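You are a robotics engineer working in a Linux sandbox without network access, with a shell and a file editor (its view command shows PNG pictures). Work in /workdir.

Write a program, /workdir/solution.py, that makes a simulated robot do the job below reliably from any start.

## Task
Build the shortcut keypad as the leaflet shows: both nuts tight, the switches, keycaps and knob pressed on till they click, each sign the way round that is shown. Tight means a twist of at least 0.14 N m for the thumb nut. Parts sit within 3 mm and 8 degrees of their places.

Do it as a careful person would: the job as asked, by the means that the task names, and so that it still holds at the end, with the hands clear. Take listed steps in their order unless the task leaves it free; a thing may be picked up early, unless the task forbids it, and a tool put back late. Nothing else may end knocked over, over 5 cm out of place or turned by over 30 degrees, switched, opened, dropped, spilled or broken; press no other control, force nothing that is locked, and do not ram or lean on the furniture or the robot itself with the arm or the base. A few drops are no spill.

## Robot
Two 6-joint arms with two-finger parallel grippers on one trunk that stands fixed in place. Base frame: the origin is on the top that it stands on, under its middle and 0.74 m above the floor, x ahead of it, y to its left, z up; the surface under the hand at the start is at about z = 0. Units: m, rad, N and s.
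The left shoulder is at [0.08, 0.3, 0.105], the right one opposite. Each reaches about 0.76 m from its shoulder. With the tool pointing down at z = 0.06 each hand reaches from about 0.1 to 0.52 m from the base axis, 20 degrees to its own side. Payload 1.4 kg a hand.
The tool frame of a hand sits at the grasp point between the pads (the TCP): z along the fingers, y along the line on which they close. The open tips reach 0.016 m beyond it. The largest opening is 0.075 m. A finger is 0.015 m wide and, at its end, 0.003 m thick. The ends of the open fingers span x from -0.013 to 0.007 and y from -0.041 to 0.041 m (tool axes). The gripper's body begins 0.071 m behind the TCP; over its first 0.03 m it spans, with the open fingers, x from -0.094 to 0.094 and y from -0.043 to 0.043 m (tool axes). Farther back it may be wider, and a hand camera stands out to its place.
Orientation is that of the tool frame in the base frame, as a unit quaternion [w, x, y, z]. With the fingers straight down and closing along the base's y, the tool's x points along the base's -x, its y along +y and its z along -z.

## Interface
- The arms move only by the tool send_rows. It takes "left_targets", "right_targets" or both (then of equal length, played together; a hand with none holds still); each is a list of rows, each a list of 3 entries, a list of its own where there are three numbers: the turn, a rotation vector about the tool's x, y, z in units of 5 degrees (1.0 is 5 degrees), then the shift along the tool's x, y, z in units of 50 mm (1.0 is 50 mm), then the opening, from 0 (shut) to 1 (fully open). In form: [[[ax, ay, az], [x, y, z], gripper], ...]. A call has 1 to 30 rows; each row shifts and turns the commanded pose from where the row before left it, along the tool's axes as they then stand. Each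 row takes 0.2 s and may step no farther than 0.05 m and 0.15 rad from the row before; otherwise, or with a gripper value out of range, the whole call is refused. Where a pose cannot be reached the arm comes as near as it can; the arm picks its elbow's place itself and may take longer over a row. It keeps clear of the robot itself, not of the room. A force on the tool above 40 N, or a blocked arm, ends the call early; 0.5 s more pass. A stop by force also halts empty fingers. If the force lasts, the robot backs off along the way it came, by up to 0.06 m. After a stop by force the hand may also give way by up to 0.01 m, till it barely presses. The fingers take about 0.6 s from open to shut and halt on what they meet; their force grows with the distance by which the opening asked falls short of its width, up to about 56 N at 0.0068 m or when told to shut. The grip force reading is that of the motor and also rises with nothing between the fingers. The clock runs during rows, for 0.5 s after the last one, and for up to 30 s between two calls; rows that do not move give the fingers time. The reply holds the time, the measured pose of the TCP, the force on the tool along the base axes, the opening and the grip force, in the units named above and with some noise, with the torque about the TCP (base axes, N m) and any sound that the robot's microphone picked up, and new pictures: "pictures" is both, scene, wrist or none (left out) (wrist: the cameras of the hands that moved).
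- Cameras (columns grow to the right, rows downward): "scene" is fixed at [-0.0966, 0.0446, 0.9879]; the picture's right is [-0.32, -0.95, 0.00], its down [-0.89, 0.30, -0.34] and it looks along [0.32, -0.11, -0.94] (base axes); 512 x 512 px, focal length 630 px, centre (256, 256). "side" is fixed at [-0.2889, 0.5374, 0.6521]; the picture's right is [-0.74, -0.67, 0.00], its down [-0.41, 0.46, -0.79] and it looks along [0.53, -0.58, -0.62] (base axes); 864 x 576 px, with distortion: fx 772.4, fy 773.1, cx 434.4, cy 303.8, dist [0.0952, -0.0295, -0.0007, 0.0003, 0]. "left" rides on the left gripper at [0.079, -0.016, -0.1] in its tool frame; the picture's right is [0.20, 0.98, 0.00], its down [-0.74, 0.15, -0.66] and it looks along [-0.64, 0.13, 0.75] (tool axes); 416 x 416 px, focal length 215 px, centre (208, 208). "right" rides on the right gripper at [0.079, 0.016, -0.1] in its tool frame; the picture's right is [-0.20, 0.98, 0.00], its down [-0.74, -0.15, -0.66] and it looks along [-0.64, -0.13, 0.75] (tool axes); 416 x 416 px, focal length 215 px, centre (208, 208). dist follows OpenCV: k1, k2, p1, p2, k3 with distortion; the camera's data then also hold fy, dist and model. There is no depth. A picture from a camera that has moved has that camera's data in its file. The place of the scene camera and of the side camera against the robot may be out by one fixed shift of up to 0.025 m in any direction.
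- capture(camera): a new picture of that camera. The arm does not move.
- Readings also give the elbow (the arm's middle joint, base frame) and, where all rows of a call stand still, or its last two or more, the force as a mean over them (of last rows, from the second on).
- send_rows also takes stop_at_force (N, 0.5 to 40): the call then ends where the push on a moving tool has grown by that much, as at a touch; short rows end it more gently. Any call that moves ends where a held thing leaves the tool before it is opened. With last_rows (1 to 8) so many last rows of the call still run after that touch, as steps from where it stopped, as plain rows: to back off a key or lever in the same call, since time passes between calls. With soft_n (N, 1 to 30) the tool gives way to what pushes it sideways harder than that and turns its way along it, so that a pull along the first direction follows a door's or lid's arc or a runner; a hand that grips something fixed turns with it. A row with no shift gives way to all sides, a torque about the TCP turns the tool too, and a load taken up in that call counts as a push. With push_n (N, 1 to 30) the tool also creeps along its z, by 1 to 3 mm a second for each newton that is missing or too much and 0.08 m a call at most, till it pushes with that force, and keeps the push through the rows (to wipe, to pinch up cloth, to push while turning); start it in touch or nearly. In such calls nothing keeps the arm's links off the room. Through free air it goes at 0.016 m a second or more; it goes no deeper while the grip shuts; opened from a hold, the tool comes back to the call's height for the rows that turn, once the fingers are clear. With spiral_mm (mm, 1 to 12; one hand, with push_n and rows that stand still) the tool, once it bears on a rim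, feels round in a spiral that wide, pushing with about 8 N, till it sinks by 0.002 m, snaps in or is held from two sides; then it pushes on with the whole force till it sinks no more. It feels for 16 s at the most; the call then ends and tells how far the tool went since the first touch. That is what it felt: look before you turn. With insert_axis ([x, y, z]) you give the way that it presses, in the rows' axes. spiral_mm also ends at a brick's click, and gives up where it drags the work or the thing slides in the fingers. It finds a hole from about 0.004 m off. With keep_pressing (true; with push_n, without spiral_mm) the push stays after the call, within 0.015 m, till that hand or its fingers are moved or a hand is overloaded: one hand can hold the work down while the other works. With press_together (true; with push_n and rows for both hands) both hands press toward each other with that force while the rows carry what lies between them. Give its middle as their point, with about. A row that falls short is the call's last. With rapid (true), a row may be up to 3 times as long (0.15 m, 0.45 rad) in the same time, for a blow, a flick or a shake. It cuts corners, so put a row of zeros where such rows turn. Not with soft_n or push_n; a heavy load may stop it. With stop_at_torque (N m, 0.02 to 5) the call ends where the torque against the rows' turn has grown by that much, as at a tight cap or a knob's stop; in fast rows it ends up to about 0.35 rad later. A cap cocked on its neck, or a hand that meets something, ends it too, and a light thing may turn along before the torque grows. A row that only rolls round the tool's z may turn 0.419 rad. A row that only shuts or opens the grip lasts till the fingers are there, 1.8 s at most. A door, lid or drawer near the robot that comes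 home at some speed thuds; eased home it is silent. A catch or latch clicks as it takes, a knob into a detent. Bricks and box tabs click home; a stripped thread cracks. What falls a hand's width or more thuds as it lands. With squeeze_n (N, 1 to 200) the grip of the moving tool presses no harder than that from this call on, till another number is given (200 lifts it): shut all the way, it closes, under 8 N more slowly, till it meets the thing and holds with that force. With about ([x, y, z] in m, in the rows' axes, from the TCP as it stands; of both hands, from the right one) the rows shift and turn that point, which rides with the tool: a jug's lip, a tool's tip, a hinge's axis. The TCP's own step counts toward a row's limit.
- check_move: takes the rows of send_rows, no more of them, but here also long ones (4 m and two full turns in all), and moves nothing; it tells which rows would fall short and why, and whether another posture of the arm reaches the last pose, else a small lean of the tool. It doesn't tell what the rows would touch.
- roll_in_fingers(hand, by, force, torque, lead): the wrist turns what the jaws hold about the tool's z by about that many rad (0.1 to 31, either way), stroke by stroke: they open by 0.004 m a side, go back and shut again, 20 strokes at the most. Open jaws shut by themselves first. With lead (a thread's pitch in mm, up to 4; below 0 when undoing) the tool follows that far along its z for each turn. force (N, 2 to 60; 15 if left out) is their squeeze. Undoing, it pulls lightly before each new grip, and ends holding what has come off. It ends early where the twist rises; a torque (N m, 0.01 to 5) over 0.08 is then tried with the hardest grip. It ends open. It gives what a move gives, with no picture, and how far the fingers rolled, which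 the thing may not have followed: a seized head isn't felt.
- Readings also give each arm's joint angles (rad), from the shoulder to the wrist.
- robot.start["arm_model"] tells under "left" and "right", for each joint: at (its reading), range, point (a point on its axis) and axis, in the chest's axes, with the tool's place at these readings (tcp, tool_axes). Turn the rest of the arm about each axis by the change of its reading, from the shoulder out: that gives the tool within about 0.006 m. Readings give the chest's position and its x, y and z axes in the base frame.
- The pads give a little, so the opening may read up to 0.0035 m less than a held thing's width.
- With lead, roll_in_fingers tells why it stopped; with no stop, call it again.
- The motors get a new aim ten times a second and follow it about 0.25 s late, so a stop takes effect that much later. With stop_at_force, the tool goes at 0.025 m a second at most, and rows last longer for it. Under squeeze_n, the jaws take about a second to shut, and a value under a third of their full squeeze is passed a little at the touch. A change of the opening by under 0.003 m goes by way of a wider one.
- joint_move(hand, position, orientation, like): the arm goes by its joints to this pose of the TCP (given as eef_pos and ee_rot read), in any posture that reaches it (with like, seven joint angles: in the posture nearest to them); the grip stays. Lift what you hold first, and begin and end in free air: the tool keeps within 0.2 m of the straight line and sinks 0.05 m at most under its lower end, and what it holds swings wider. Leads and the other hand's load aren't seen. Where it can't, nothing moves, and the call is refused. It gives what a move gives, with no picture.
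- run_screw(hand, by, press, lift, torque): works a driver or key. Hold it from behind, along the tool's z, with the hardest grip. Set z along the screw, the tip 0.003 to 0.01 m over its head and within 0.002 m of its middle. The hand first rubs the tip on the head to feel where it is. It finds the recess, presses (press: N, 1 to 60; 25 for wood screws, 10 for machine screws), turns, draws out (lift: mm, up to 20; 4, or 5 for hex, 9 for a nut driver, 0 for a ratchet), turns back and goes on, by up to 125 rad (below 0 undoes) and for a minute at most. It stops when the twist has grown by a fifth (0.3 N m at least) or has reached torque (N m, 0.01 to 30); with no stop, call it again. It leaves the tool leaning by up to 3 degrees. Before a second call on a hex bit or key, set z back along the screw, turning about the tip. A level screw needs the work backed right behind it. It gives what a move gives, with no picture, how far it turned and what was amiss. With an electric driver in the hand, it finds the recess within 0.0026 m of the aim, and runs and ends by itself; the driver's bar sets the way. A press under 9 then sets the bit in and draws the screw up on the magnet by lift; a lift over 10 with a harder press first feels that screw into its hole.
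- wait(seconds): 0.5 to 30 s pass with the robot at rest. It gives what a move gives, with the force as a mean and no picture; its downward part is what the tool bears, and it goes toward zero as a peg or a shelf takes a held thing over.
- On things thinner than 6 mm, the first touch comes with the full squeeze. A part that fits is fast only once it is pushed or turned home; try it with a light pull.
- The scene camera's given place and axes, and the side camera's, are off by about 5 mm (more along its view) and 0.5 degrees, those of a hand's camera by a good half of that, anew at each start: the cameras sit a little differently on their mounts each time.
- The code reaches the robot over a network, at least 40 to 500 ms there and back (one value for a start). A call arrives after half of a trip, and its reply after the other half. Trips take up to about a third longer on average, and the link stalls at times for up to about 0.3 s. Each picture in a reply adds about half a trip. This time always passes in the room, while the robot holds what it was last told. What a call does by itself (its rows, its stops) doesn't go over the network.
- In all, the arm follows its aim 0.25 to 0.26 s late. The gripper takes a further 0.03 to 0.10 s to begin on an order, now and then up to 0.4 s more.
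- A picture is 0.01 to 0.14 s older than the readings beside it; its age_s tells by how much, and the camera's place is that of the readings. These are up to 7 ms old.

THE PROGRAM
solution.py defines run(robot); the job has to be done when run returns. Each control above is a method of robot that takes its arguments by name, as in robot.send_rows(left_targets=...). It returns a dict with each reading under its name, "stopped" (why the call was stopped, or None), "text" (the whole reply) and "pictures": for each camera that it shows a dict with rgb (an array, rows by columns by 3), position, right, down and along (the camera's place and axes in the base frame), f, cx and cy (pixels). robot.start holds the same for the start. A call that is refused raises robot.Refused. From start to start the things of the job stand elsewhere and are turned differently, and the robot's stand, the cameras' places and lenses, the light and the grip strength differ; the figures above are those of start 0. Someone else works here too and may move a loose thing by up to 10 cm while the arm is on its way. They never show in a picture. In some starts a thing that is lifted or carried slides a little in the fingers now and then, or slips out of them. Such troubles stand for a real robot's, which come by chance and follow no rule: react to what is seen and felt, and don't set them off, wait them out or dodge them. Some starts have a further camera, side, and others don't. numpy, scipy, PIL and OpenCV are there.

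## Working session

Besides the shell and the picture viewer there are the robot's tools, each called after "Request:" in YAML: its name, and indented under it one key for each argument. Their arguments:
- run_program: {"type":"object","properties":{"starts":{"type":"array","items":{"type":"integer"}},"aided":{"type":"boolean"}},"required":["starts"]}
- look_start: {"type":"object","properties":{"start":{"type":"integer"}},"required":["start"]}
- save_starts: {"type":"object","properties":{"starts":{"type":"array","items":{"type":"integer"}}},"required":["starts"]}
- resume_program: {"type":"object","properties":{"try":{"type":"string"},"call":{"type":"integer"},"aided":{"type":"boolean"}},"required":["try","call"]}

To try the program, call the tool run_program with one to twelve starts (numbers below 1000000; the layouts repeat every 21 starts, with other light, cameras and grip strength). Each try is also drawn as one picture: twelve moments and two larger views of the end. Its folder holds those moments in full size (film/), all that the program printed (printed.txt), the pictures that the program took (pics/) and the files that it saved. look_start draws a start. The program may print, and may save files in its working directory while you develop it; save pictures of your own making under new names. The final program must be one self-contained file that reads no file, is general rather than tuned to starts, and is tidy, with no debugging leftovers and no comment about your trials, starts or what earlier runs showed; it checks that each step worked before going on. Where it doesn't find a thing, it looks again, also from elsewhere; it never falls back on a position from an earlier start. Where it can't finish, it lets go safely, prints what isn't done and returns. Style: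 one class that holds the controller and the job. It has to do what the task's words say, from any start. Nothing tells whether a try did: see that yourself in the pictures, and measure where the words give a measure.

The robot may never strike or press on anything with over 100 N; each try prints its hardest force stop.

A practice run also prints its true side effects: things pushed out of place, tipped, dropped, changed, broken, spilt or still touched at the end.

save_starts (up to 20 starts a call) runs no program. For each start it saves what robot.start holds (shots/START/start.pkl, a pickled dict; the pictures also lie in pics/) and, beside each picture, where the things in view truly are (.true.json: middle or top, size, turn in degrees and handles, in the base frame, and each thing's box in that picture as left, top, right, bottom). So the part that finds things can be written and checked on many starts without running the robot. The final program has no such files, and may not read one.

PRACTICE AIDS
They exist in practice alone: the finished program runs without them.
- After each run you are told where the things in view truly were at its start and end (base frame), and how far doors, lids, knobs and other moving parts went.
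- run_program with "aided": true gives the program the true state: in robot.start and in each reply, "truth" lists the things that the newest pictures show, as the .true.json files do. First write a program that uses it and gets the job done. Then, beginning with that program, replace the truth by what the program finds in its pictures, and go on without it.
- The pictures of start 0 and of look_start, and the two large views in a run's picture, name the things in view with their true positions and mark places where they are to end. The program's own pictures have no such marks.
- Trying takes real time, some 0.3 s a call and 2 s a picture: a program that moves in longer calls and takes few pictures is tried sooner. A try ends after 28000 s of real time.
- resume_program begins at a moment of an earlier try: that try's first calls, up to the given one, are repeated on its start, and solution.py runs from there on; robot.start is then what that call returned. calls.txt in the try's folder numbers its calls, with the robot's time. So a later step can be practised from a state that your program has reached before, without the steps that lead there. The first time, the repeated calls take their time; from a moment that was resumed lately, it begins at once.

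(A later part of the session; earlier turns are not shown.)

```bash
cd /workdir; cat src/50_plan.py src/70_job.py; cat dv.py lv.sh
```

```text
    # ------------------------------------------------------------------ planning

    @staticmethod
    def hand_points(gap):
        """Points on the fingers, the four corners of each tip first, and on the gripper's body."""
        heights = np.array([15.2, 8, 0, -8, -17, -32, -48, -68]) * MM
        sections = np.transpose([np.interp(-heights, -FINGER_SECTIONS[:, 0], column) for column in FINGER_SECTIONS.T])
        fingers = [[x, side * (gap / 2 + y), z] for z, low, high, thick in sections
                   for x in (low, high) for y in (0, thick) for side in (-1, 1)]
        return np.vstack([fingers, grid(span(0.09, 0.03), span(0.04, 0.02), [-0.071, -0.1]).T])

    @staticmethod
    def outside(past):
        """The distance from a box of points that lie so far past each of its sides; negative inside."""
        return norm(past.clip(0), axis=-1) + past.max(-1).clip(None, 0)

    def crowding(self, points, ignored=None, margin=6 * MM):
        """By how many mm sets of points come too near to things, summed over the things."""
        boxes = [(thing.pose @ level(*thing.kind.middle), thing.kind.half, 0) for thing in self.things
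                 if thing is not ignored and thing.pose is not None]
        low = points[..., 2] < 0.02
        nearest = np.ones(low.shape)
        nearest[low] = np.hypot(self.clutter.query(points[low][:, :2], distance_upper_bound=margin)[0],
                                (points[low][:, 2] - 0.01).clip(0))
        total = 0.5 * (margin - nearest.min(-1)).clip(0)
        for pose, half, radius in boxes + self.fixtures:
            near = (abs(points - pose[:3, 3]) < abs(pose[:3, :3]) @ half + radius + margin).all(-1)
            past, distance = abs(carry(inv(pose), points[near])) - half, np.ones(near.shape)
            past = np.c_[self.outside(past[:, :2]) - radius, past[:, 2]]
            distance[near] = self.outside(past)
            total = total + (margin - distance.min(-1)).clip(0)
        return total / MM

    def allowed(self, arm, path):
        """How many of these joint aims in a row the robot would reach."""
        text = self.robot.check_move(**{arm.name + '_targets': self.rows(arm, path)})['text']
        short = re.search(r'fall short\W+rows? (\d+)', text)
        return len(path) if 'every row is in reach' in text else int(short.group(1)) - 1 if short else 0

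    def hub(self, arm, joints):
        """Joints of an upright hand at an easy distance from its shoulder, turned like these."""
        return np.r_[np.clip(joints[0], -1.0, 1.0), PARK[1:5], joints[5]]

    def make_way(self, arm):
        """Parks the other arm."""
        if self.busy not in (None, arm):
            self.travel(self.busy, PARK)

    def travel(self, arm, joints, **options):
        """Goes up, across and down again, by way of an easy distance from the shoulder if things are in the way."""
        self.make_way(arm)
        self.busy = None if joints is PARK else arm
        start, end = (self.above(arm, pose, max(CRUISE - pose[2, 3], 0))[0]
                      for pose in self.tool(arm, np.array([arm.link, joints])))
        points = self.hand_points(max(arm.gap, arm.opening * FULL_GAP))
        if arm.load:
            kind = arm.load.kind
            points = np.vstack([points, carry(arm.hold, grid(*map(span, kind.half, kind.half)).T + kind.middle)])
        first, last = self.hub(arm, start), self.hub(arm, end)
        ways = [[start, *middle, end] for middle in ([], [first], [last], [first, last])]
        sweeps = [np.vstack([np.linspace(a, b, 9) for a, b in zip(way, way[1:])]) for way in ways]
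        costs = [self.crowding(carry(self.tool(arm, sweep), points), arm.load, 0.015).max() + len(way)
                 for way, sweep in zip(ways, sweeps)]
        way = next((ways[i] for i in np.argsort(costs) if self.allowed(arm, sweeps[i]) == len(sweeps[i])), ways[-1])
        stops = [stop for stop, before in zip(way, [arm.link] + way) if abs(stop - before).max() > 0.02]
        return self.send(arm, self.route(arm, [stop for stop in stops if abs(stop - joints).max() > 0.02] + [joints]), **options)

    def grasps(self, kind):
        """Ways to hold a part: the tool's poses in the part's frame, before and after the grip has set the part
        straight between the pads, how awkward each is, and whether it will do at the keypad."""
        if kind is PLATE:
            yaw, pitch, roll, along = grid([0, 180], span(30, 15), span(18, 6), [0, -20, 20])
        else:
            yaw, pitch, roll, along = grid(np.arange(0, 360, 90 if kind.turns else 15), span(36, 12), span(24, 12), 0)
        shift = kind.handle - (along + 20 * (kind is PLATE)) * MM * np.cos(yaw * DEG)
        poses = []
        for tipped in (roll, roll * (kind is PLATE)):
            lean = frame(turn(np.outer(pitch, [0, DEG, 0])) @ turn(np.outer(tipped, [DEG, 0, 0])), [0, 0, 0])
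            spin = level(yaw=yaw * DEG) @ DOWN @ lean @ level(-PAD, 0, 4 * MM - TIP)
            tips = carry(spin, self.hand_points(kind.width)[:8])[..., 2].reshape(-1, 4, 2).min(1)
            poses.append(level(shift, 0, kind.tips - (tips.max(1) if kind is PLATE else tips.min(1))) @ spin)
        blind = (kind is BOARD) * (1 - np.cos(yaw * DEG))
        awkward = (abs(pitch) / 12) ** 1.3 + abs(roll) / 4 + abs(along) / 15 + blind
        return *poses, awkward, (roll == 0) & (abs(pitch) <= 15 * kind.long)

    def effort(self, arm, thing, tools, opening):
        """What speaks against these poses of the tool; infinite where they are out of reach."""
        joints, reached = self.solve(arm, tools, 0.05)
        effort, joints, tools = np.full(reached.shape, np.inf), joints[reached], tools[reached]
        if reached.any():
            room = np.minimum(joints - arm.limits[:, 0], arm.limits[:, 1] - joints).min(-1)
            points = carry(tools, self.hand_points(thing.kind.width + opening))
            crowded = self.crowding(points, thing) + (0.02 - points[:, 64:, 2].min(1)).clip(0) / MM
            cramped = (0.2 - norm(tools[:, :2, 3] - arm.points[0, :2], axis=-1)).clip(0) * 20
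            stretched = 8 * (1.2 - joints[:, 2]).clip(0)
            effort[reached] = 0.6 * crowded + 4 * (0.2 - room).clip(0) + cramped + stretched + 0.2 * abs(joints[:, 0])
        return effort

    def targets(self, thing):
        """The equally good poses of a part on the keypad."""
        turns = thing.kind.turns or 12
        return self.base.pose @ level(thing.x, 0, thing.kind.seat, np.arange(turns) * 2 * np.pi / turns)

    def free_spots(self, thing):
        """Poses on the open table where a part can be put down to take a new grip."""
        poses = level(*grid(np.arange(0.14, 0.4, 0.02), span(0.4, 0.02), 0, np.arange(0, 360, 45) * DEG))
        outline = grid(*(span(half + 0.012, 0.018) for half in thing.kind.half[:2]), 0.005).T
        costs = self.crowding(carry(poses, outline), thing, 0.025) + 40 * norm(poses[:, :2, 3] - [0.28, 0], axis=1)
        chosen = []
        for pose in poses[np.argsort(costs)]:
            if len(chosen) < 24 and all(norm(pose - other) > 0.07 for other in chosen):
                chosen.append(pose)
        return np.array(chosen)

    def plan(self, thing):
        """Chooses the arm, the grip and where to bring a part: to the keypad, or first to a free spot."""
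        before, after, awkward, plain = self.grasps(thing.kind)
        plain = np.flatnonzero(plain)
        targets, direct, picks, places, verdicts = self.targets(thing), [], [], [], {}
        for arm in self.arms:
            tools = targets[:, None] @ after[plain]
            placing = sum(self.effort(arm, thing, level(z=rise) @ tools, 6 * MM)
                          for rise in (0, thing.kind.entry - thing.kind.seat))
            if thing.kind in (SWITCH, CAP):
                placing += 9 * abs(tools[..., :3, 1] @ self.base.pose[:3, 0])
            picking = self.effort(arm, thing, thing.pose @ before, OPENING) + awkward
            swings = abs(wrap(heading(targets) - heading(thing.pose))) * (0.7 if thing.kind.long else 0.1)
            direct += [(picking[i] + costs.min(), arm, i, targets[costs.argmin()], True)
                       for i, costs in zip(plain, placing.T + swings)]
            picks.append(picking)
            places.append(placing.min(0) + awkward[plain])

        def staged():
            spots = self.free_spots(thing)
            onward = np.min([self.effort(arm, thing, spots[:, None] @ after[plain], OPENING) + placing
                             for arm, placing in zip(self.arms, places)], (0, 2))
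            if thing.kind is PLATE:
                spots = spots @ frame(inv(levelled(thing.pose))[:3, :3] @ thing.pose[:3, :3],
                                      [0, 0, PLATE.half[1] * abs(thing.pose[2, 1])])
            for arm, picking in zip(self.arms, picks):
                best = np.argsort(picking)[:40]
                staging = self.effort(arm, thing, spots @ after[best, None], 6 * MM) + onward
                yield from ((picking[i] + 4 + costs.min(), arm, i, spots[costs.argmin()], False)
                            for i, costs in zip(best, staging))

        for limit, more in ((4 + np.min(picks) + np.min(places), list), (np.inf, staged)):
            for cost, arm, i, goal, final in sorted([*direct, *more()], key=lambda option: option[0]):
                tools = thing.pose @ before[i], goal @ after[i]
                if cost < limit and all(self.in_reach(arm, tool, verdicts, 5 * MM) for tool in tools):
                    self.note('plan', thing.name, arm.name, final, cost, awkward[i], len(verdicts), goal[:2, 3] / MM)
                    return Record(arm=arm, grasp=before[i], hold=inv(after[i]), goal=goal, final=final)
        raise Stuck('no hand can reach the %s' % thing.name)

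    def in_reach(self, arm, tool, verdicts, margin):
        """Asks the robot whether it would come down to a pose, and a margin past it, without meeting itself."""
        key = arm.name, tool.tobytes()
        if key not in verdicts:
            self.make_way(arm)
            hover = backed(tool, HOVER)
            poses = [at_height(hover, max(CRUISE, hover[2, 3])), hover, backed(tool, HOVER / 2),
                     *(level(*np.array([[0, 0, -2], [1, 0, 0], [0, 1, 0], [-1, 0, 0], [0, -1, 0]]).T * margin) @ tool)]
            joints, reached = self.above(arm, np.array(poses))
            hub = self.hub(arm, joints[0])
            path = np.vstack([np.linspace(arm.aim, hub, 4)[1:], np.linspace(hub, joints[0], 5)[1:-1], joints])
            verdicts[key] = reached.all() and self.solve(arm, tool, 0.015)[1] and self.allowed(arm, path) == len(path)
        return verdicts[key]

    # ------------------------------------------------------------------ the job

    def bring(self, thing):
        """Takes one part from where it lies to its place, or one step nearer; gives whether it is there."""
        if thing.pose is None and not self.locate(thing):
            raise Stuck('the %s is nowhere to be seen' % thing.name)
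        plan = self.plan(thing)
        slot = inv(self.base.pose) @ plan.goal
        if plan.final and thing.kind.long:
            self.measure_studs(plan.arm, at_height(slot, LOOKOUT) @ inv(plan.hold))
        elif plan.final:
            spot = level(thing.x, 0, thing.kind.entry, heading(slot @ inv(plan.hold) @ TIPS))
            self.touch(plan.arm, spot, 22 * MM * (thing.kind is SWITCH))
            self.withdraw(plan.arm)
        if not self.pick(thing, plan):
            return False
        if plan.final:
            self.mount(thing, slot, plan.arm)
        else:
            self.set_down(thing, plan.goal, plan.arm)
        return plan.final

    def finish(self, thing):
        """Does what a part needs once it is in its place, and so checks that it is."""
        if thing.kind is NUT:
            return self.tighten(thing)
        if thing.kind.long:
            fits = all(self.press_on(thing, x, 26 * MM, 3, (0, -DRAG)) for x in (-0.088, 0.088))
        else:
            fits = 'snap' in self.sounds or (self.press_home(thing) and 'snap' in self.sounds)
        if not fits:
            thing.slot = None
            raise Mishap('the %s does not sit in its place' % thing.name)

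    def recover(self, thing):
        """After a mishap: puts down what is still held, or lets go and looks where the part has got to."""
        arm = self.busy
        if arm.load and arm.gap > thing.kind.width - 5 * MM:
            self.withdraw(arm)
            spots = self.free_spots(thing)
            return self.set_down(thing, spots[self.effort(arm, thing, spots @ inv(arm.hold), 6 * MM).argmin()], arm)
        if arm.load:
            thing.pose = at_height(levelled(self.tool(arm) @ arm.hold), 0)
        self.release(arm, max(thing.kind.width + 10 * MM - arm.gap, 0))
        self.withdraw(arm)
        if thing.slot is None:
            self.locate(thing)

    def fit(self, thing):
        """Brings one part to its place, trying again after mishaps."""
        for _ in range(10):
            try:
                if thing.slot is not None or self.bring(thing):
                    self.finish(thing)
                    thing.done = True
                    return
            except Mishap as mishap:
                self.note('MISHAP', str(mishap)[:110], self.sounds)
                self.recover(thing)
        raise Stuck('the %s could not be fitted' % thing.name)

    def build(self):
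        if not self.views:
            self.survey()
            self.calibrate()
            self.find_parts()
        for kind in (BOARD, PLATE, NUT, SWITCH, CAP, KNOB):
            things = [thing for thing in self.things if thing.kind is kind]
            for thing in things:
                if not thing.done:
                    self.note('checkpoint', thing.name)
                    self.fit(thing)
            if kind in (SWITCH, CAP, KNOB):
                self.note('checkpoint', 'fast', things[0].name)
                self.make_fast(things)
        if self.busy:
            self.travel(self.busy, PARK)
        self.note('DONE')
import os
for k in('OMP_NUM_THREADS','OPENBLAS_NUM_THREADS'): os.environ[k]='1'
import sys,pickle,glob,time; sys.path.insert(0,'/workdir')
from kp import *
import kp
cv2.setNumThreads(1)
np.set_printoptions(suppress=True,linewidth=220,precision=1)
class Tap:
    """logs every call"""
    def __init__(s,r): s.r=r;s.start=r.start;s.Refused=r.Refused;s.log=[('start',{},r.start)]
    def __getattr__(s,n):
        def f(**k):
            r=getattr(s.r,n)(**k);s.log.append((n,k,r));return r
        return f
def pack(v): return Record(**{**vars(v),'image':v.image.astype(np.uint8)})
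def save(b,name='state.pkl',**extra):
    d={k:v for k,v in vars(b).items() if k not in('robot','reply','views')};d['views']=[pack(v) for v in b.views];d.update(extra);pickle.dump(d,open(name,'wb'))
def restore(run,name='state.pkl',cls=None):
    b=object.__new__(cls or KeypadBuilder);vars(b).update(pickle.load(open((glob.glob('/workdir/runs/'+run)+glob.glob('/workdir/st/'+run))[0]+'/'+name,'rb')))
    for v in b.views+getattr(b,'close',[]): v.image=v.image.astype(np.float32)
    return b
KINDS=dict(base=BASE,board=BOARD,plate=PLATE,nut=NUT,switch=SWITCH,keycap=CAP,knob=KNOB)
def rekind(b):
    for t,n in zip(b.things,leaflet()): t.kind,t.shape,t.colour=n.kind,n.shape,n.colour
    return b
def fmt(x):
    if isinstance(x,np.ndarray): return '['+' '.join('%.1f'%v for v in x.ravel())+']'
    if isinstance(x,(float,np.floating)): return '%.2f'%x if abs(x)<1 else '%.1f'%x
    return str(x)
class Dev(KeypadBuilder):
    """logs notes to log.txt, fits to fits.pkl, checkpoints to cp_N.pkl"""
    calls0=0;stop=None;cur='';limit=1000
    def calls(s): return s.calls0+len(s.robot.log)-1
    def note(s,*w):
        if w[0]=='checkpoint':
            pickle.dump({**{k:v for k,v in vars(s).items() if k not in('robot','reply','views','fits')},'views':[Record(**{**vars(v),'image':None,'free':None}) for v in s.views],'calls0':s.calls()},open('cp_%s.pkl'%w[1].replace(' ','_'),'wb'))
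            if not s.calls0 and w[1]=='board': save(s)
        k=[i for i,x in enumerate(w) if hasattr(x,'camera')]
        if k:
            v=w[k[0]];s.fits=getattr(s,'fits',[]);w,rest=w[:k[0]]+('#%d'%len(s.fits),),w[k[0]+1:]
            s.fits.append((w[0],s.calls(),Record(**{**vars(pack(v)),'arm':Record(name=v.arm.name,lens=v.arm.lens)}),*[np.array(x,np.float32) for x in rest],s.reply.get('truth')))
        if w[0]=='checkpoint': s.cur=w[1]
        if w[0] in('load','sunk','eased','MISHAP','gap','left','aligned'):
            key=s.cur.replace('first ','').replace('second ','').split()[0];me=[t for t in s.things if t.name==s.cur]
            T=[t for t in s.reply.get('truth') or [] if key in t['name']]
            if T and me and me[0].pose is not None:
                a=s.busy;p=(s.tool(a)[:3,3] if a else me[0].pose[:3,3]);t=min(T,key=lambda t:norm(np.array(t['centre'])-p))
                w=w+('| z%d-%d t%d'%(t['foot_top_z'][0]*1e3,t['foot_top_z'][1]*1e3,t['tilt']),)+((np.array(t['centre'][:2])*1e3,) if w[0]=='MISHAP' else ())
        if s.calls()>s.limit: raise KeyboardInterrupt
        open('log.txt','a').write('%d %.0fs '%(s.calls(),s.reply['clock'])+' '.join(map(fmt,w))+'\n')
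        if w[0]=='checkpoint' and w[1]==s.stop: raise KeyboardInterrupt
def session(robot,cls=Dev,resume=None,stop=None,job=None):
    import traceback
    r=Tap(robot)
    if resume:
        b=object.__new__(cls);vars(b).update(pickle.load(open(glob.glob('/workdir/runs/'+resume[0])[0]+'/cp_%s.pkl'%resume[1],'rb')));rekind(b);b.robot=r;b.reply=robot.start
    else: b=cls(r)
    b.stop=stop
    try: (job or cls.build)(b)
    except KeyboardInterrupt: pass
    except Exception as e: open('log.txt','a').write(traceback.format_exc());print('EXC',repr(e)[:200])
    finally:
        pickle.dump(getattr(b,'fits',[]),open('fits.pkl','wb'));pickle.dump([(n,k,{a:c for a,c in x.items() if a!='pictures'}) for n,k,x in r.log],open('log.pkl','wb'));print('cpu %.0f'%time.process_time())
#!/bin/sh
# lv.sh run [grep -v pattern]
for r in runs/$1; do echo "== $r"; grep -v -E "trim|^ |${2:-xxx}" $r/log.txt | sed 's/-0\.0/0/g; s/ 0\.0\b/ 0/g' | cut -c1-130; done
```

```bash
cd /workdir; cat src/60_handle.py
```

```text
    # ------------------------------------------------------------------ watching the keypad and the hand

    def keypad_shape(self, eye, floor, pivot=np.eye(4)):
        """The edges of the keypad, as far as it is built, that lie above a height and can be seen from a point.
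        They are given in a frame on the keypad."""
        shapes = []
        for thing in self.things:
            if thing.slot is not None:
                shape = thing.shape.reshape(-1, 4, 3) @ thing.slot[:3, :3].T
                shape[:, 0] += thing.slot[:3, 3]
                points, shown = carry(self.base.pose, shape[:, 0]), shape[:, 0, 2] > floor
                for other in self.things:
                    if other is not thing and other.pose is not None:
                        box = inv(other.pose @ level(*other.kind.middle))
                        start, way = carry(box, points), (eye - points) @ box[:3, :3].T
                        near, far = np.sort([(side * other.kind.half - start) / way for side in (-1, 1)], 0)
                        shown &= near.max(1).clip(0) > far.min(1)
                shape[:, 0] -= pivot[:3, 3]
                shapes.append(shape[shown].reshape(-1, 12))
        return np.vstack(shapes)

    def place_keypad(self, pose):
        for thing in self.things:
            if thing.slot is not None:
                thing.pose = pose @ thing.slot

    def watch_keypad(self, view, reach=0, depth=0.2):
        """Fits the keypad's topmost layer to a picture, from up to so many mm aside and in depth; gives whether
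        it is there."""
        floor = max(thing.kind.seat for thing in self.things[:3] if thing.slot is not None)
        pivot = level((inv(self.base.pose) @ view.tool)[0, 3], 0, PLATE.seat + PLATE.top)
        shape = self.keypad_shape(view.camera[:3, 3], floor + MM, pivot)
        if len(shape) < 20:
            return False
        x, y, z, yaw = grid(span(reach, 1.5), span(reach, 1.5), span(depth, 3), span(reach / 4, 1.5))
        poses = levelled(self.base.pose @ pivot) @ level(x * MM, y * MM, z * MM * (depth > 1), yaw * DEG)
        pose, score = self.search([view], shape, poses, [2, 2, depth, 0.4, 0.3, 1], 1.2)
        self.note('keypad', score, untwist(inv(self.base.pose @ pivot) @ pose) / np.repeat([MM, DEG], 3), view, shape, pose)
        if score > 0.22:
            self.place_keypad(pose @ inv(pivot))
        return score > 0.22

    def visit_keypad(self, arm, tool, depth=0.2):
        """Goes to a pose over the keypad, given in the keypad's frame, and measures the keypad from there."""
        for _ in range(3):
            view = self.travel(arm, self.above(arm, self.base.pose @ tool)[0], look=True)
            if arm.load:
                self.watch_load(view)
            if self.watch_keypad(view, 7.5, depth) or self.watch_keypad(view, 12, 4):
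                return view
            whole = Record(**{**vars(self.base), 'shape': self.keypad_shape(self.base.pose[:3, 3] + [0, 0, 0.3], 0)})
            if not self.locate(whole):
                break
            self.place_keypad(whole.pose)
        raise Stuck('the keypad is nowhere to be seen')

    def measure_studs(self, arm, tool):
        """Measures the keypad with an empty hand: from its middle, where both studs show, and from a pose where
        a long part will hide them."""
        arm.opening = 1.0
        middle = frame(tool[:3, :3], [*tool[:2, 0] * 0.02, tool[2, 3] + 0.01])
        views = [self.visit_keypad(arm, middle, 3), self.move(arm, self.base.pose @ tool, look=True)]
        floor = 14 * MM if self.board.slot is None else BOARD.seat + MM
        shape = self.keypad_shape(views[0].camera[:3, 3], floor)
        pose = self.track(views, shape, levelled(self.base.pose), [3, 3, 3, 0.6, 0.6, 1], (2, 2, 1.5, 1.5))
        self.note('studs', untwist(inv(self.base.pose) @ pose) / np.repeat([MM, DEG], 3), pose[2, 3] / MM, views[0], shape, pose)
        self.place_keypad(self.track(views[1:], shape, pose, [1, 1, 0.2, 0.1, 0.1, 0.1], (1.5, 1.5)))
        self.note('studs', untwist(inv(pose) @ self.base.pose) / np.repeat([MM, DEG], 3), views[1], shape, self.base.pose)

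    def watch_load(self, view):
        """Fits the held part to a picture; it may have slid along the fingers or swung about the pads' axis."""
        arm = view.arm
        thing, across = arm.load, level(yaw=heading(inv(arm.hold)))
        pose, long = view.tool @ arm.hold @ across, arm.load.kind.long
        shape = (thing.shape.reshape(-1, 4, 3) @ across[:3, :3]).reshape(-1, 12)
        z, pitch = grid(span(5, 1), span(8 * long, 2))
        pads = level(*(inv(pose) @ view.tool @ level(PAD, 0, TIP - 3 * MM))[:3, 3])
        poses = pose @ pads @ twist(np.outer(z, [0, 0, MM, 0, 0, 0]) + np.outer(pitch, [0, 0, 0, 0, DEG, 0])) @ inv(pads)
        fitted, score = self.search([view], shape, poses, [2, 1, 3, 3, 3, 2] if long else [0.4, 0.3, 1.5, 0.5, 0.7, 0.7])
        change = untwist(inv(pose) @ fitted)
        self.note('load', score, change / np.repeat([MM, DEG], 3), view, shape, fitted)
        if long or norm(change[:3]) > 1.5 * MM:
            arm.hold = inv(view.tool) @ fitted @ inv(across)
        thing.pose = view.tool @ arm.hold

    @staticmethod
    def deeper(view, pose, depth):
        """The shift that takes a pose so much farther down along the line of sight."""
        sight = (pose - view.camera)[:3, 3]
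        return level(*sight * depth / -sight[2])

    # ------------------------------------------------------------------ picking up and putting down

    def tips(self, arm):
        """A frame on the tool at the lowest corner of its fingers."""
        corners = self.hand_points(arm.gap)[:8]
        return level(*corners[carry(self.tool(arm), corners)[:, 2].argmin()])

    def pick(self, thing, plan):
        """Looks at a part from close by and grips it.  Gives False if it has to be planned anew."""
        arm, kind, planned = plan.arm, thing.kind, thing.pose
        arm.opening = (kind.width + OPENING) / FULL_GAP
        view = self.travel(arm, self.above(arm, backed(planned @ plan.grasp, HOVER))[0], look=True)
        if not self.confirm(thing, view):
            self.locate(thing)
            return False
        turned = untwist(inv(planned) @ thing.pose)[3:] / [5, 5, 20]
        if abs(turned).max() > DEG or not self.in_reach(arm, thing.pose @ plan.grasp, {}, MM):
            return False
        view = self.straddle(thing, plan, view)
        spread = [2, 2, 2 if kind is PLATE else 0.3, *([2, 1, 1] if kind.long else [0.1, 0.1, 3])]
        pose, score = self.search([view], thing.shape, thing.pose @ level(*grid(span(3, 1), span(3, 1)) * MM), spread)
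        self.note('before', score, untwist(inv(thing.pose) @ pose) / np.repeat([MM, DEG], 3), view, thing.shape, pose)
        self.grip(arm, 0, squeeze_n=40)
        self.note('gap', arm.gap / MM, (inv(view.tool) @ pose - plan.hold)[:3, 3] / MM)
        if abs(arm.gap - kind.width + MM) > 2.5 * MM:
            raise Mishap('the fingers missed the %s' % thing.name)
        arm.load, arm.hold = thing, self.settled(inv(view.tool) @ pose, plan.hold, kind)
        self.move(arm, backed(view.tool, HOVER), pace=0.5)
        return True

    def straddle(self, thing, plan, view):
        """Brings the open fingers down beside a part, feeling how deep it lies; gives a picture from there."""
        arm, kind = plan.arm, thing.kind
        clear = backed(thing.pose @ plan.grasp, min(kind.top - kind.tips + 6 * MM, 15 * MM))
        self.move(arm, clear)
        self.trim(arm, np.eye(4), clear, 2 * MM, band=4 * MM)
        self.move(arm, backed(thing.pose @ plan.grasp, 3 * MM), pace=0.3)
        if kind is not PLATE:
            floor = thing.pose @ level(kind.handle, 0, kind.floor)
            sunk = self.descend(arm, self.tips(arm), floor[2, 3], 15 * MM)
            if abs(sunk) > 9 * MM:
                raise Mishap('the fingers do not come down beside the %s' % thing.name)
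            thing.pose = self.deeper(view, floor, sunk) @ thing.pose
            self.sink(arm, np.eye(4), (thing.pose @ plan.grasp)[2, 3])
        grasp = thing.pose @ plan.grasp
        grasp = level(z=max(-(grasp @ self.tips(arm))[2, 3], 0) * (kind is PLATE)) @ grasp
        self.trim(arm, np.eye(4), grasp, 1.5 * MM, band=(0.9 if kind is SWITCH else 1.5) * MM, lever=kind.half[0])
        return self.send(arm, [arm.aim], free=False, look=True)

    @staticmethod
    def settled(found, planned, kind):
        """Where a part comes to lie in the hand when the pads have centred it and set it straight."""
        handle = level(kind.handle, 0, kind.tips + 4 * MM) if kind is not PLATE else level(inv(planned)[0, 3])
        shift = (found @ handle - planned @ handle)[:3, 3] * [1, 0, 1]
        return frame(np.eye(3), shift) @ planned

    def release(self, arm, room=10 * MM):
        """Takes the push off and opens the fingers."""
        arm.load, arm.opening = None, min((arm.gap + room) / FULL_GAP, 1)
        self.send(arm, [arm.motor], free=False)

    def withdraw(self, arm):
        self.move(arm, backed(self.tool(arm), 25 * MM), pace=0.4)

    def set_down(self, thing, goal, arm):
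        """Puts the held part on the table."""
        tool = goal @ inv(arm.hold)
        self.travel(arm, self.above(arm, tool, 15 * MM)[0])
        self.press(arm, tool, 6)
        self.send(arm, [arm.motor], free=False)
        thing.pose = at_height(levelled(self.tool(arm) @ arm.hold), 0)
        self.release(arm)
        self.withdraw(arm)

    # ------------------------------------------------------------------ putting parts on the keypad

    def touch(self, arm, spot, gap=0.0):
        """Brings the empty fingertips down on a spot of the keypad, whose depth a picture leaves in doubt;
        gives whether they have met it at about the right height."""
        arm.opening = gap / FULL_GAP
        view = self.visit_keypad(arm, at_height(spot, max(LOOKOUT, spot[2, 3] + 18 * MM)) @ inv(TIPS))
        goal = self.base.pose @ spot
        self.hover(arm, TIPS, goal, 8 * MM, pace=0.5)
        self.trim(arm, TIPS, goal, 1.2 * MM, 8 * MM, 4 * MM)
        sunk = self.descend(arm, TIPS, goal[2, 3], 7 * MM)
        if abs(sunk) < 7 * MM:
            self.place_keypad(self.deeper(view, goal, sunk) @ self.base.pose)
        return abs(sunk) < 7 * MM

    def held(self, arm):
        """The pose of the held part on the keypad."""
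        return inv(self.base.pose) @ self.tool(arm) @ arm.hold

    def bear(self, arm, pose, force, aside=(0, 0)):
        """Presses the held part toward a pose on the keypad."""
        self.press(arm, self.base.pose @ pose @ inv(arm.hold), force, aside=self.base.pose[:2, :2] @ aside)
        self.note('bear', force, untwist(inv(pose) @ self.held(arm)) / np.repeat([MM, DEG], 3), self.reply[arm.name + '_wrist_force'][2])

    def align(self, arm, pose):
        """Brings the held part to where it would sink onto a pose on the keypad."""
        kind = arm.load.kind
        rise = (10 if kind.long else 6) * MM
        view = self.hover(arm, arm.hold, self.base.pose @ pose, rise, pace=0.5, look=not kind.long)
        if view:
            arm.load.pose = view.tool @ arm.hold
            self.watch_keypad(view)
        self.trim(arm, arm.hold, self.base.pose @ pose, 0.4 * MM, rise, 0.4 * rise, kind.half[0] * bool(kind.turns))
        self.note('aligned', untwist(inv(pose) @ self.held(arm)) / np.repeat([MM, DEG], 3))

    def slide_in(self, arm, aim, way):
        """Dips one corner of a leaning switch into its hole, slides it into the hole's corner and sets it
        upright; gives whether it has gone in."""
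        leaning = at_height(aim, SWITCH.entry)
        leaning[:3, :3] = turn(np.cross([0, 0, LEAN], [*way, 0])) @ aim[:3, :3]
        self.align(arm, level(*way * -2.4 * MM) @ leaning)
        self.sink(arm, arm.hold, (self.base.pose @ leaning)[2, 3], 2)
        self.bear(arm, at_height(leaning, 23 * MM), 1.5, 3 * way)
        self.bear(arm, at_height(aim, 22 * MM), 1, 0.5 * way)
        self.bear(arm, level(*self.held(arm)[:2, 3], aim[2, 3], heading(aim)), SWITCH.force)
        return 'snap' in self.sounds or self.held(arm)[2, 3] + GIVE * SWITCH.force < 22 * MM

    def slip_on(self, arm, aim):
        """Lowers the held part over its studs, stem or shaft for as long as it follows; gives whether it has
        gone on."""
        kind = arm.load.kind
        self.align(arm, at_height(aim, kind.entry))
        sunk = self.descend(arm, arm.hold, (self.base.pose @ at_height(aim, kind.entry))[2, 3], 4 * MM)
        self.note('sunk', untwist(inv(at_height(aim, kind.entry)) @ self.held(arm)) / np.repeat([MM, DEG], 3))
        if sunk < 2.5 * MM and kind not in (CAP, KNOB):
            return False
        ends = np.outer(STUDS, [MM * kind.long, 0, 0])
        for height in np.arange(kind.entry - 10 * MM, kind.seat + 3 * MM, -5 * MM) if kind.long else []:
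            self.bear(arm, level(*self.held(arm)[:2, 3], height, heading(aim)), 1)
            if carry(self.held(arm), ends)[:, 2].max() > height + 7 * MM:
                return False
        self.bear(arm, level(*self.held(arm)[:2, 3], kind.seat, heading(aim)), kind.force)
        if kind in (CAP, KNOB):
            return 'snap' in self.sounds
        return carry(self.held(arm), ends)[:, 2].max() < kind.entry - (8 if kind.long else 4) * MM

    def mount(self, thing, slot, arm):
        """Brings the held part over its place and offers it, a little aside each time, till it goes in."""
        lookout = at_height(slot, LOOKOUT) @ inv(arm.hold)
        if thing.kind.long:
            self.watch_load(self.travel(arm, self.above(arm, self.base.pose @ lookout)[0], look=True))
        else:
            self.visit_keypad(arm, lookout)
        self.listen()
        for (x, y), way in zip(HOPS, itertools.cycle(DIAGONALS)):
            aim = level(x * MM, y * MM) @ slot
            if self.slide_in(arm, aim, way) if thing.kind is SWITCH else self.slip_on(arm, aim):
                break
            self.send(arm, [arm.motor], free=False)
            clear = level(*self.held(arm)[:2, 3], thing.kind.entry + 8 * MM, heading(slot))
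            self.watch_load(self.move(arm, self.base.pose @ clear @ inv(arm.hold), look=True, pace=0.3))
        else:
            raise Mishap('the %s does not go in' % thing.name)
        self.send(arm, [arm.motor], free=False)
        self.note('eased', untwist(inv(slot) @ self.held(arm)) / np.repeat([MM, DEG], 3), self.sounds)
        self.release(arm)
        thing.slot, thing.pose = slot, self.base.pose @ slot
        self.withdraw(arm)
        self.note('left', self.sounds)

    def listen(self):
        """Begins anew to listen, but keeps in mind if a part has sprung out."""
        self.sprung |= 'pop' in self.sounds
        self.sounds = []

    def press_on(self, thing, x, gap, force, aside=(0, 0)):
        """Presses on a part of the keypad with the fingertips; gives whether it stood as high as it should."""
        spots = level(x, 0, thing.slot[2, 3] + (thing.kind.floor or thing.kind.top), np.arange(0, 360, 15) * DEG)
        tools, verdicts = self.base.pose @ spots @ inv(TIPS), {}
        options = [(cost + (arm is not self.busy) + 3 * abs(spot[1, 0]), arm, spot, tool) for arm in self.arms
                   for cost, spot, tool in zip(self.effort(arm, thing, tools, gap - thing.kind.width), spots, tools)]
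        for cost, arm, spot, tool in sorted(options, key=lambda option: option[0]):
            if cost < np.inf and self.in_reach(arm, tool, verdicts, 3 * MM):
                met = self.touch(arm, spot, gap)
                if met:
                    self.press(arm, self.tool(arm), force, aside=self.base.pose[:2, :2] @ aside)
                    self.note('press_on', (inv(self.base.pose @ spot) @ self.tool(arm) @ TIPS)[:3, 3] / MM, self.reply[arm.name + '_wrist_force'], self.sounds)
                    self.send(arm, [arm.motor], free=False)
                self.withdraw(arm)
                self.note('off', self.sounds)
                return met
        raise Stuck('no hand can press on the %s' % thing.name)

    def press_home(self, thing):
        return self.press_on(thing, thing.x, 0, thing.kind.force + 2)

    def make_fast(self, things):
        """Presses parts home again if one of them has sprung out.  Switches keep springing out where the nuts
        clamp the plate off its middle, so the nuts are then eased while the switches set it right."""
        for attempt in range(4):
            self.listen()
            if not self.sprung:
                return
            self.sprung = False
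            nuts = self.things[3:5] if attempt and things[0].kind is SWITCH else []
            for nut in nuts:
                self.loosen(nut)
            for thing in things:
                self.press_home(thing)
            for nut in nuts:
                self.tighten(nut, 6.5)
        raise Stuck('the %s or one of its like keeps springing out' % things[0].name)

    # ------------------------------------------------------------------ the nuts

    def stroke_poses(self, nut, height, yaws):
        return self.base.pose @ level(nut.x, 0, height, yaws) @ inv(TIPS)

    def stroke_range(self, nut):
        """The arm with the longest run of turns, clockwise from above, in which it can work on a nut."""
        yaws, options = -np.arange(72) * 5 * DEG, []
        tools = self.stroke_poses(nut, 0.028, yaws)
        for arm in self.arms:
            joints, efforts = self.solve(arm, tools)[0], self.effort(arm, nut, tools, OPENING)
            for count, start in itertools.product((35, 28, 21, 14), range(0, 72, 2)):
                window = (start + np.arange(count)) % 72
                if abs(np.diff(joints[window, 5])).max() < 1:
                    cost = efforts[window].max() + 150 / count + (arm is not self.busy)
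                    options.append((cost, arm, joints[window[::3]], yaws[start] + yaws[:count]))
        for cost, arm, path, window in sorted(options, key=lambda option: option[0]):
            self.make_way(arm)
            path = np.vstack([np.linspace(arm.aim, self.hub(arm, path[0]), 4)[1:], path])
            if cost < np.inf and self.allowed(arm, path) == len(path):
                self.note('window', arm.name, len(window), cost)
                return arm, window
        raise Stuck('no hand can turn the %s' % nut.name)

    def sweep(self, arm, nut, height, yaws, **options):
        """Turns the hand about a nut."""
        joints = self.solve(arm, self.stroke_poses(nut, height, yaws))[0]
        ahead = np.tanh(np.gradient(joints, axis=0) / 0.01) * (SLIDE + BACKLASH)
        self.send(arm, (joints + ahead)[1:], **options)

    def turn_to(self, arm, nut, height, yaws, yaw, **options):
        """Turns the hand about a nut as fast as it goes; gives how far it has turned clockwise."""
        start = self.stroke_angle(arm, yaws)
        self.sweep(arm, nut, height, np.linspace(start, yaw, int(abs(yaw - start) / (22 * DEG)) + 2), rapid=True, **options)
        return start - self.stroke_angle(arm, yaws)

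    def stroke_angle(self, arm, yaws):
        return yaws.mean() + wrap(heading(inv(self.base.pose) @ self.tool(arm) @ DOWN) - yaws.mean())

    def draw_tight(self, arm, nut, yaws):
        """Turns a nut on in small steps with a firm grip; gives whether the twist has reached its mark."""
        start, twists = min(yaws.mean() + 45 * DEG, yaws[0]), [0]
        self.turn_to(arm, nut, 0.030, yaws, start)
        self.grip(arm, 0, squeeze_n=40)
        for yaw in np.arange(start, max(start - 100 * DEG, yaws[-1]) + 6 * DEG, -6 * DEG):
            self.sweep(arm, nut, 0.028, yaw - np.array([0, 3, 6]) * DEG, free=False)
            twists.append(self.reply[arm.name + '_ft_torque'][2])
            if np.mean(twists[-2:]) > TIGHT:
                break
        self.note('draw', np.array(twists) * 100, arm.gap / MM)
        self.release(arm, 12 * MM)
        return np.mean(twists[-2:]) > TIGHT

    def reach_round(self, nut):
        """Brings open fingers round a nut on its stud; gives the arm and the turns in which it can work."""
        arm, yaws = self.stroke_range(nut)
        if not self.touch(arm, level(nut.x, 0, nut.slot[2, 3] + NUT.top, yaws.mean())):
            raise Mishap('the %s is not on its stud' % nut.name)
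        over = self.stroke_poses(nut, 0.049, yaws.mean())
        self.move(arm, over, pace=0.3)
        self.grip(arm, NUT.width + 12 * MM)
        self.trim(arm, np.eye(4), over, 1.5 * MM, band=4 * MM)
        self.move(arm, self.stroke_poses(nut, 0.032, yaws.mean()), pace=0.5)
        return arm, yaws

    def tighten(self, nut, turns=0.0):
        """Runs a nut down its stud stroke by stroke, from so many turns on, and then draws it tight."""
        arm, yaws = self.reach_round(nut)
        while turns < 10:
            height = max(0.032 - turns * 0.5 * MM, 0.029)
            self.turn_to(arm, nut, height, yaws, yaws[0])
            self.grip(arm, 0, squeeze_n=10)
            gap = arm.gap
            if gap < NUT.width - 5 * MM:
                raise Mishap('the %s is not on its stud' % nut.name)
            turns += self.turn_to(arm, nut, height, yaws, yaws[-1], free=False, stop_at_torque=0.1) / (2 * np.pi)
            stopped = self.reply['stopped']
            self.note('stroke', turns, gap / MM, (inv(self.stroke_poses(nut, height, self.stroke_angle(arm, yaws))) @ self.tool(arm))[:3, 3] / MM, self.reply[arm.name + '_ft_torque'][2] * 100, bool(stopped))
            self.release(arm, 12 * MM)
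            if (stopped or turns > 6.5) and self.draw_tight(arm, nut, yaws):
                nut.slot = at_height(nut.slot, PLATE.seat + PLATE.top)
                return self.withdraw(arm)
        raise Stuck('the %s does not get tight' % nut.name)

    def loosen(self, nut):
        """Turns a nut back by about half a turn."""
        arm, yaws = self.reach_round(nut)
        for _ in range(int(np.ceil(160 * DEG / np.ptp(yaws)))):
            self.turn_to(arm, nut, 0.029, yaws, yaws[-1])
            self.grip(arm, 0, squeeze_n=40)
            self.turn_to(arm, nut, 0.029, yaws, yaws[0], free=False)
            self.release(arm, 12 * MM)
        self.withdraw(arm)
```

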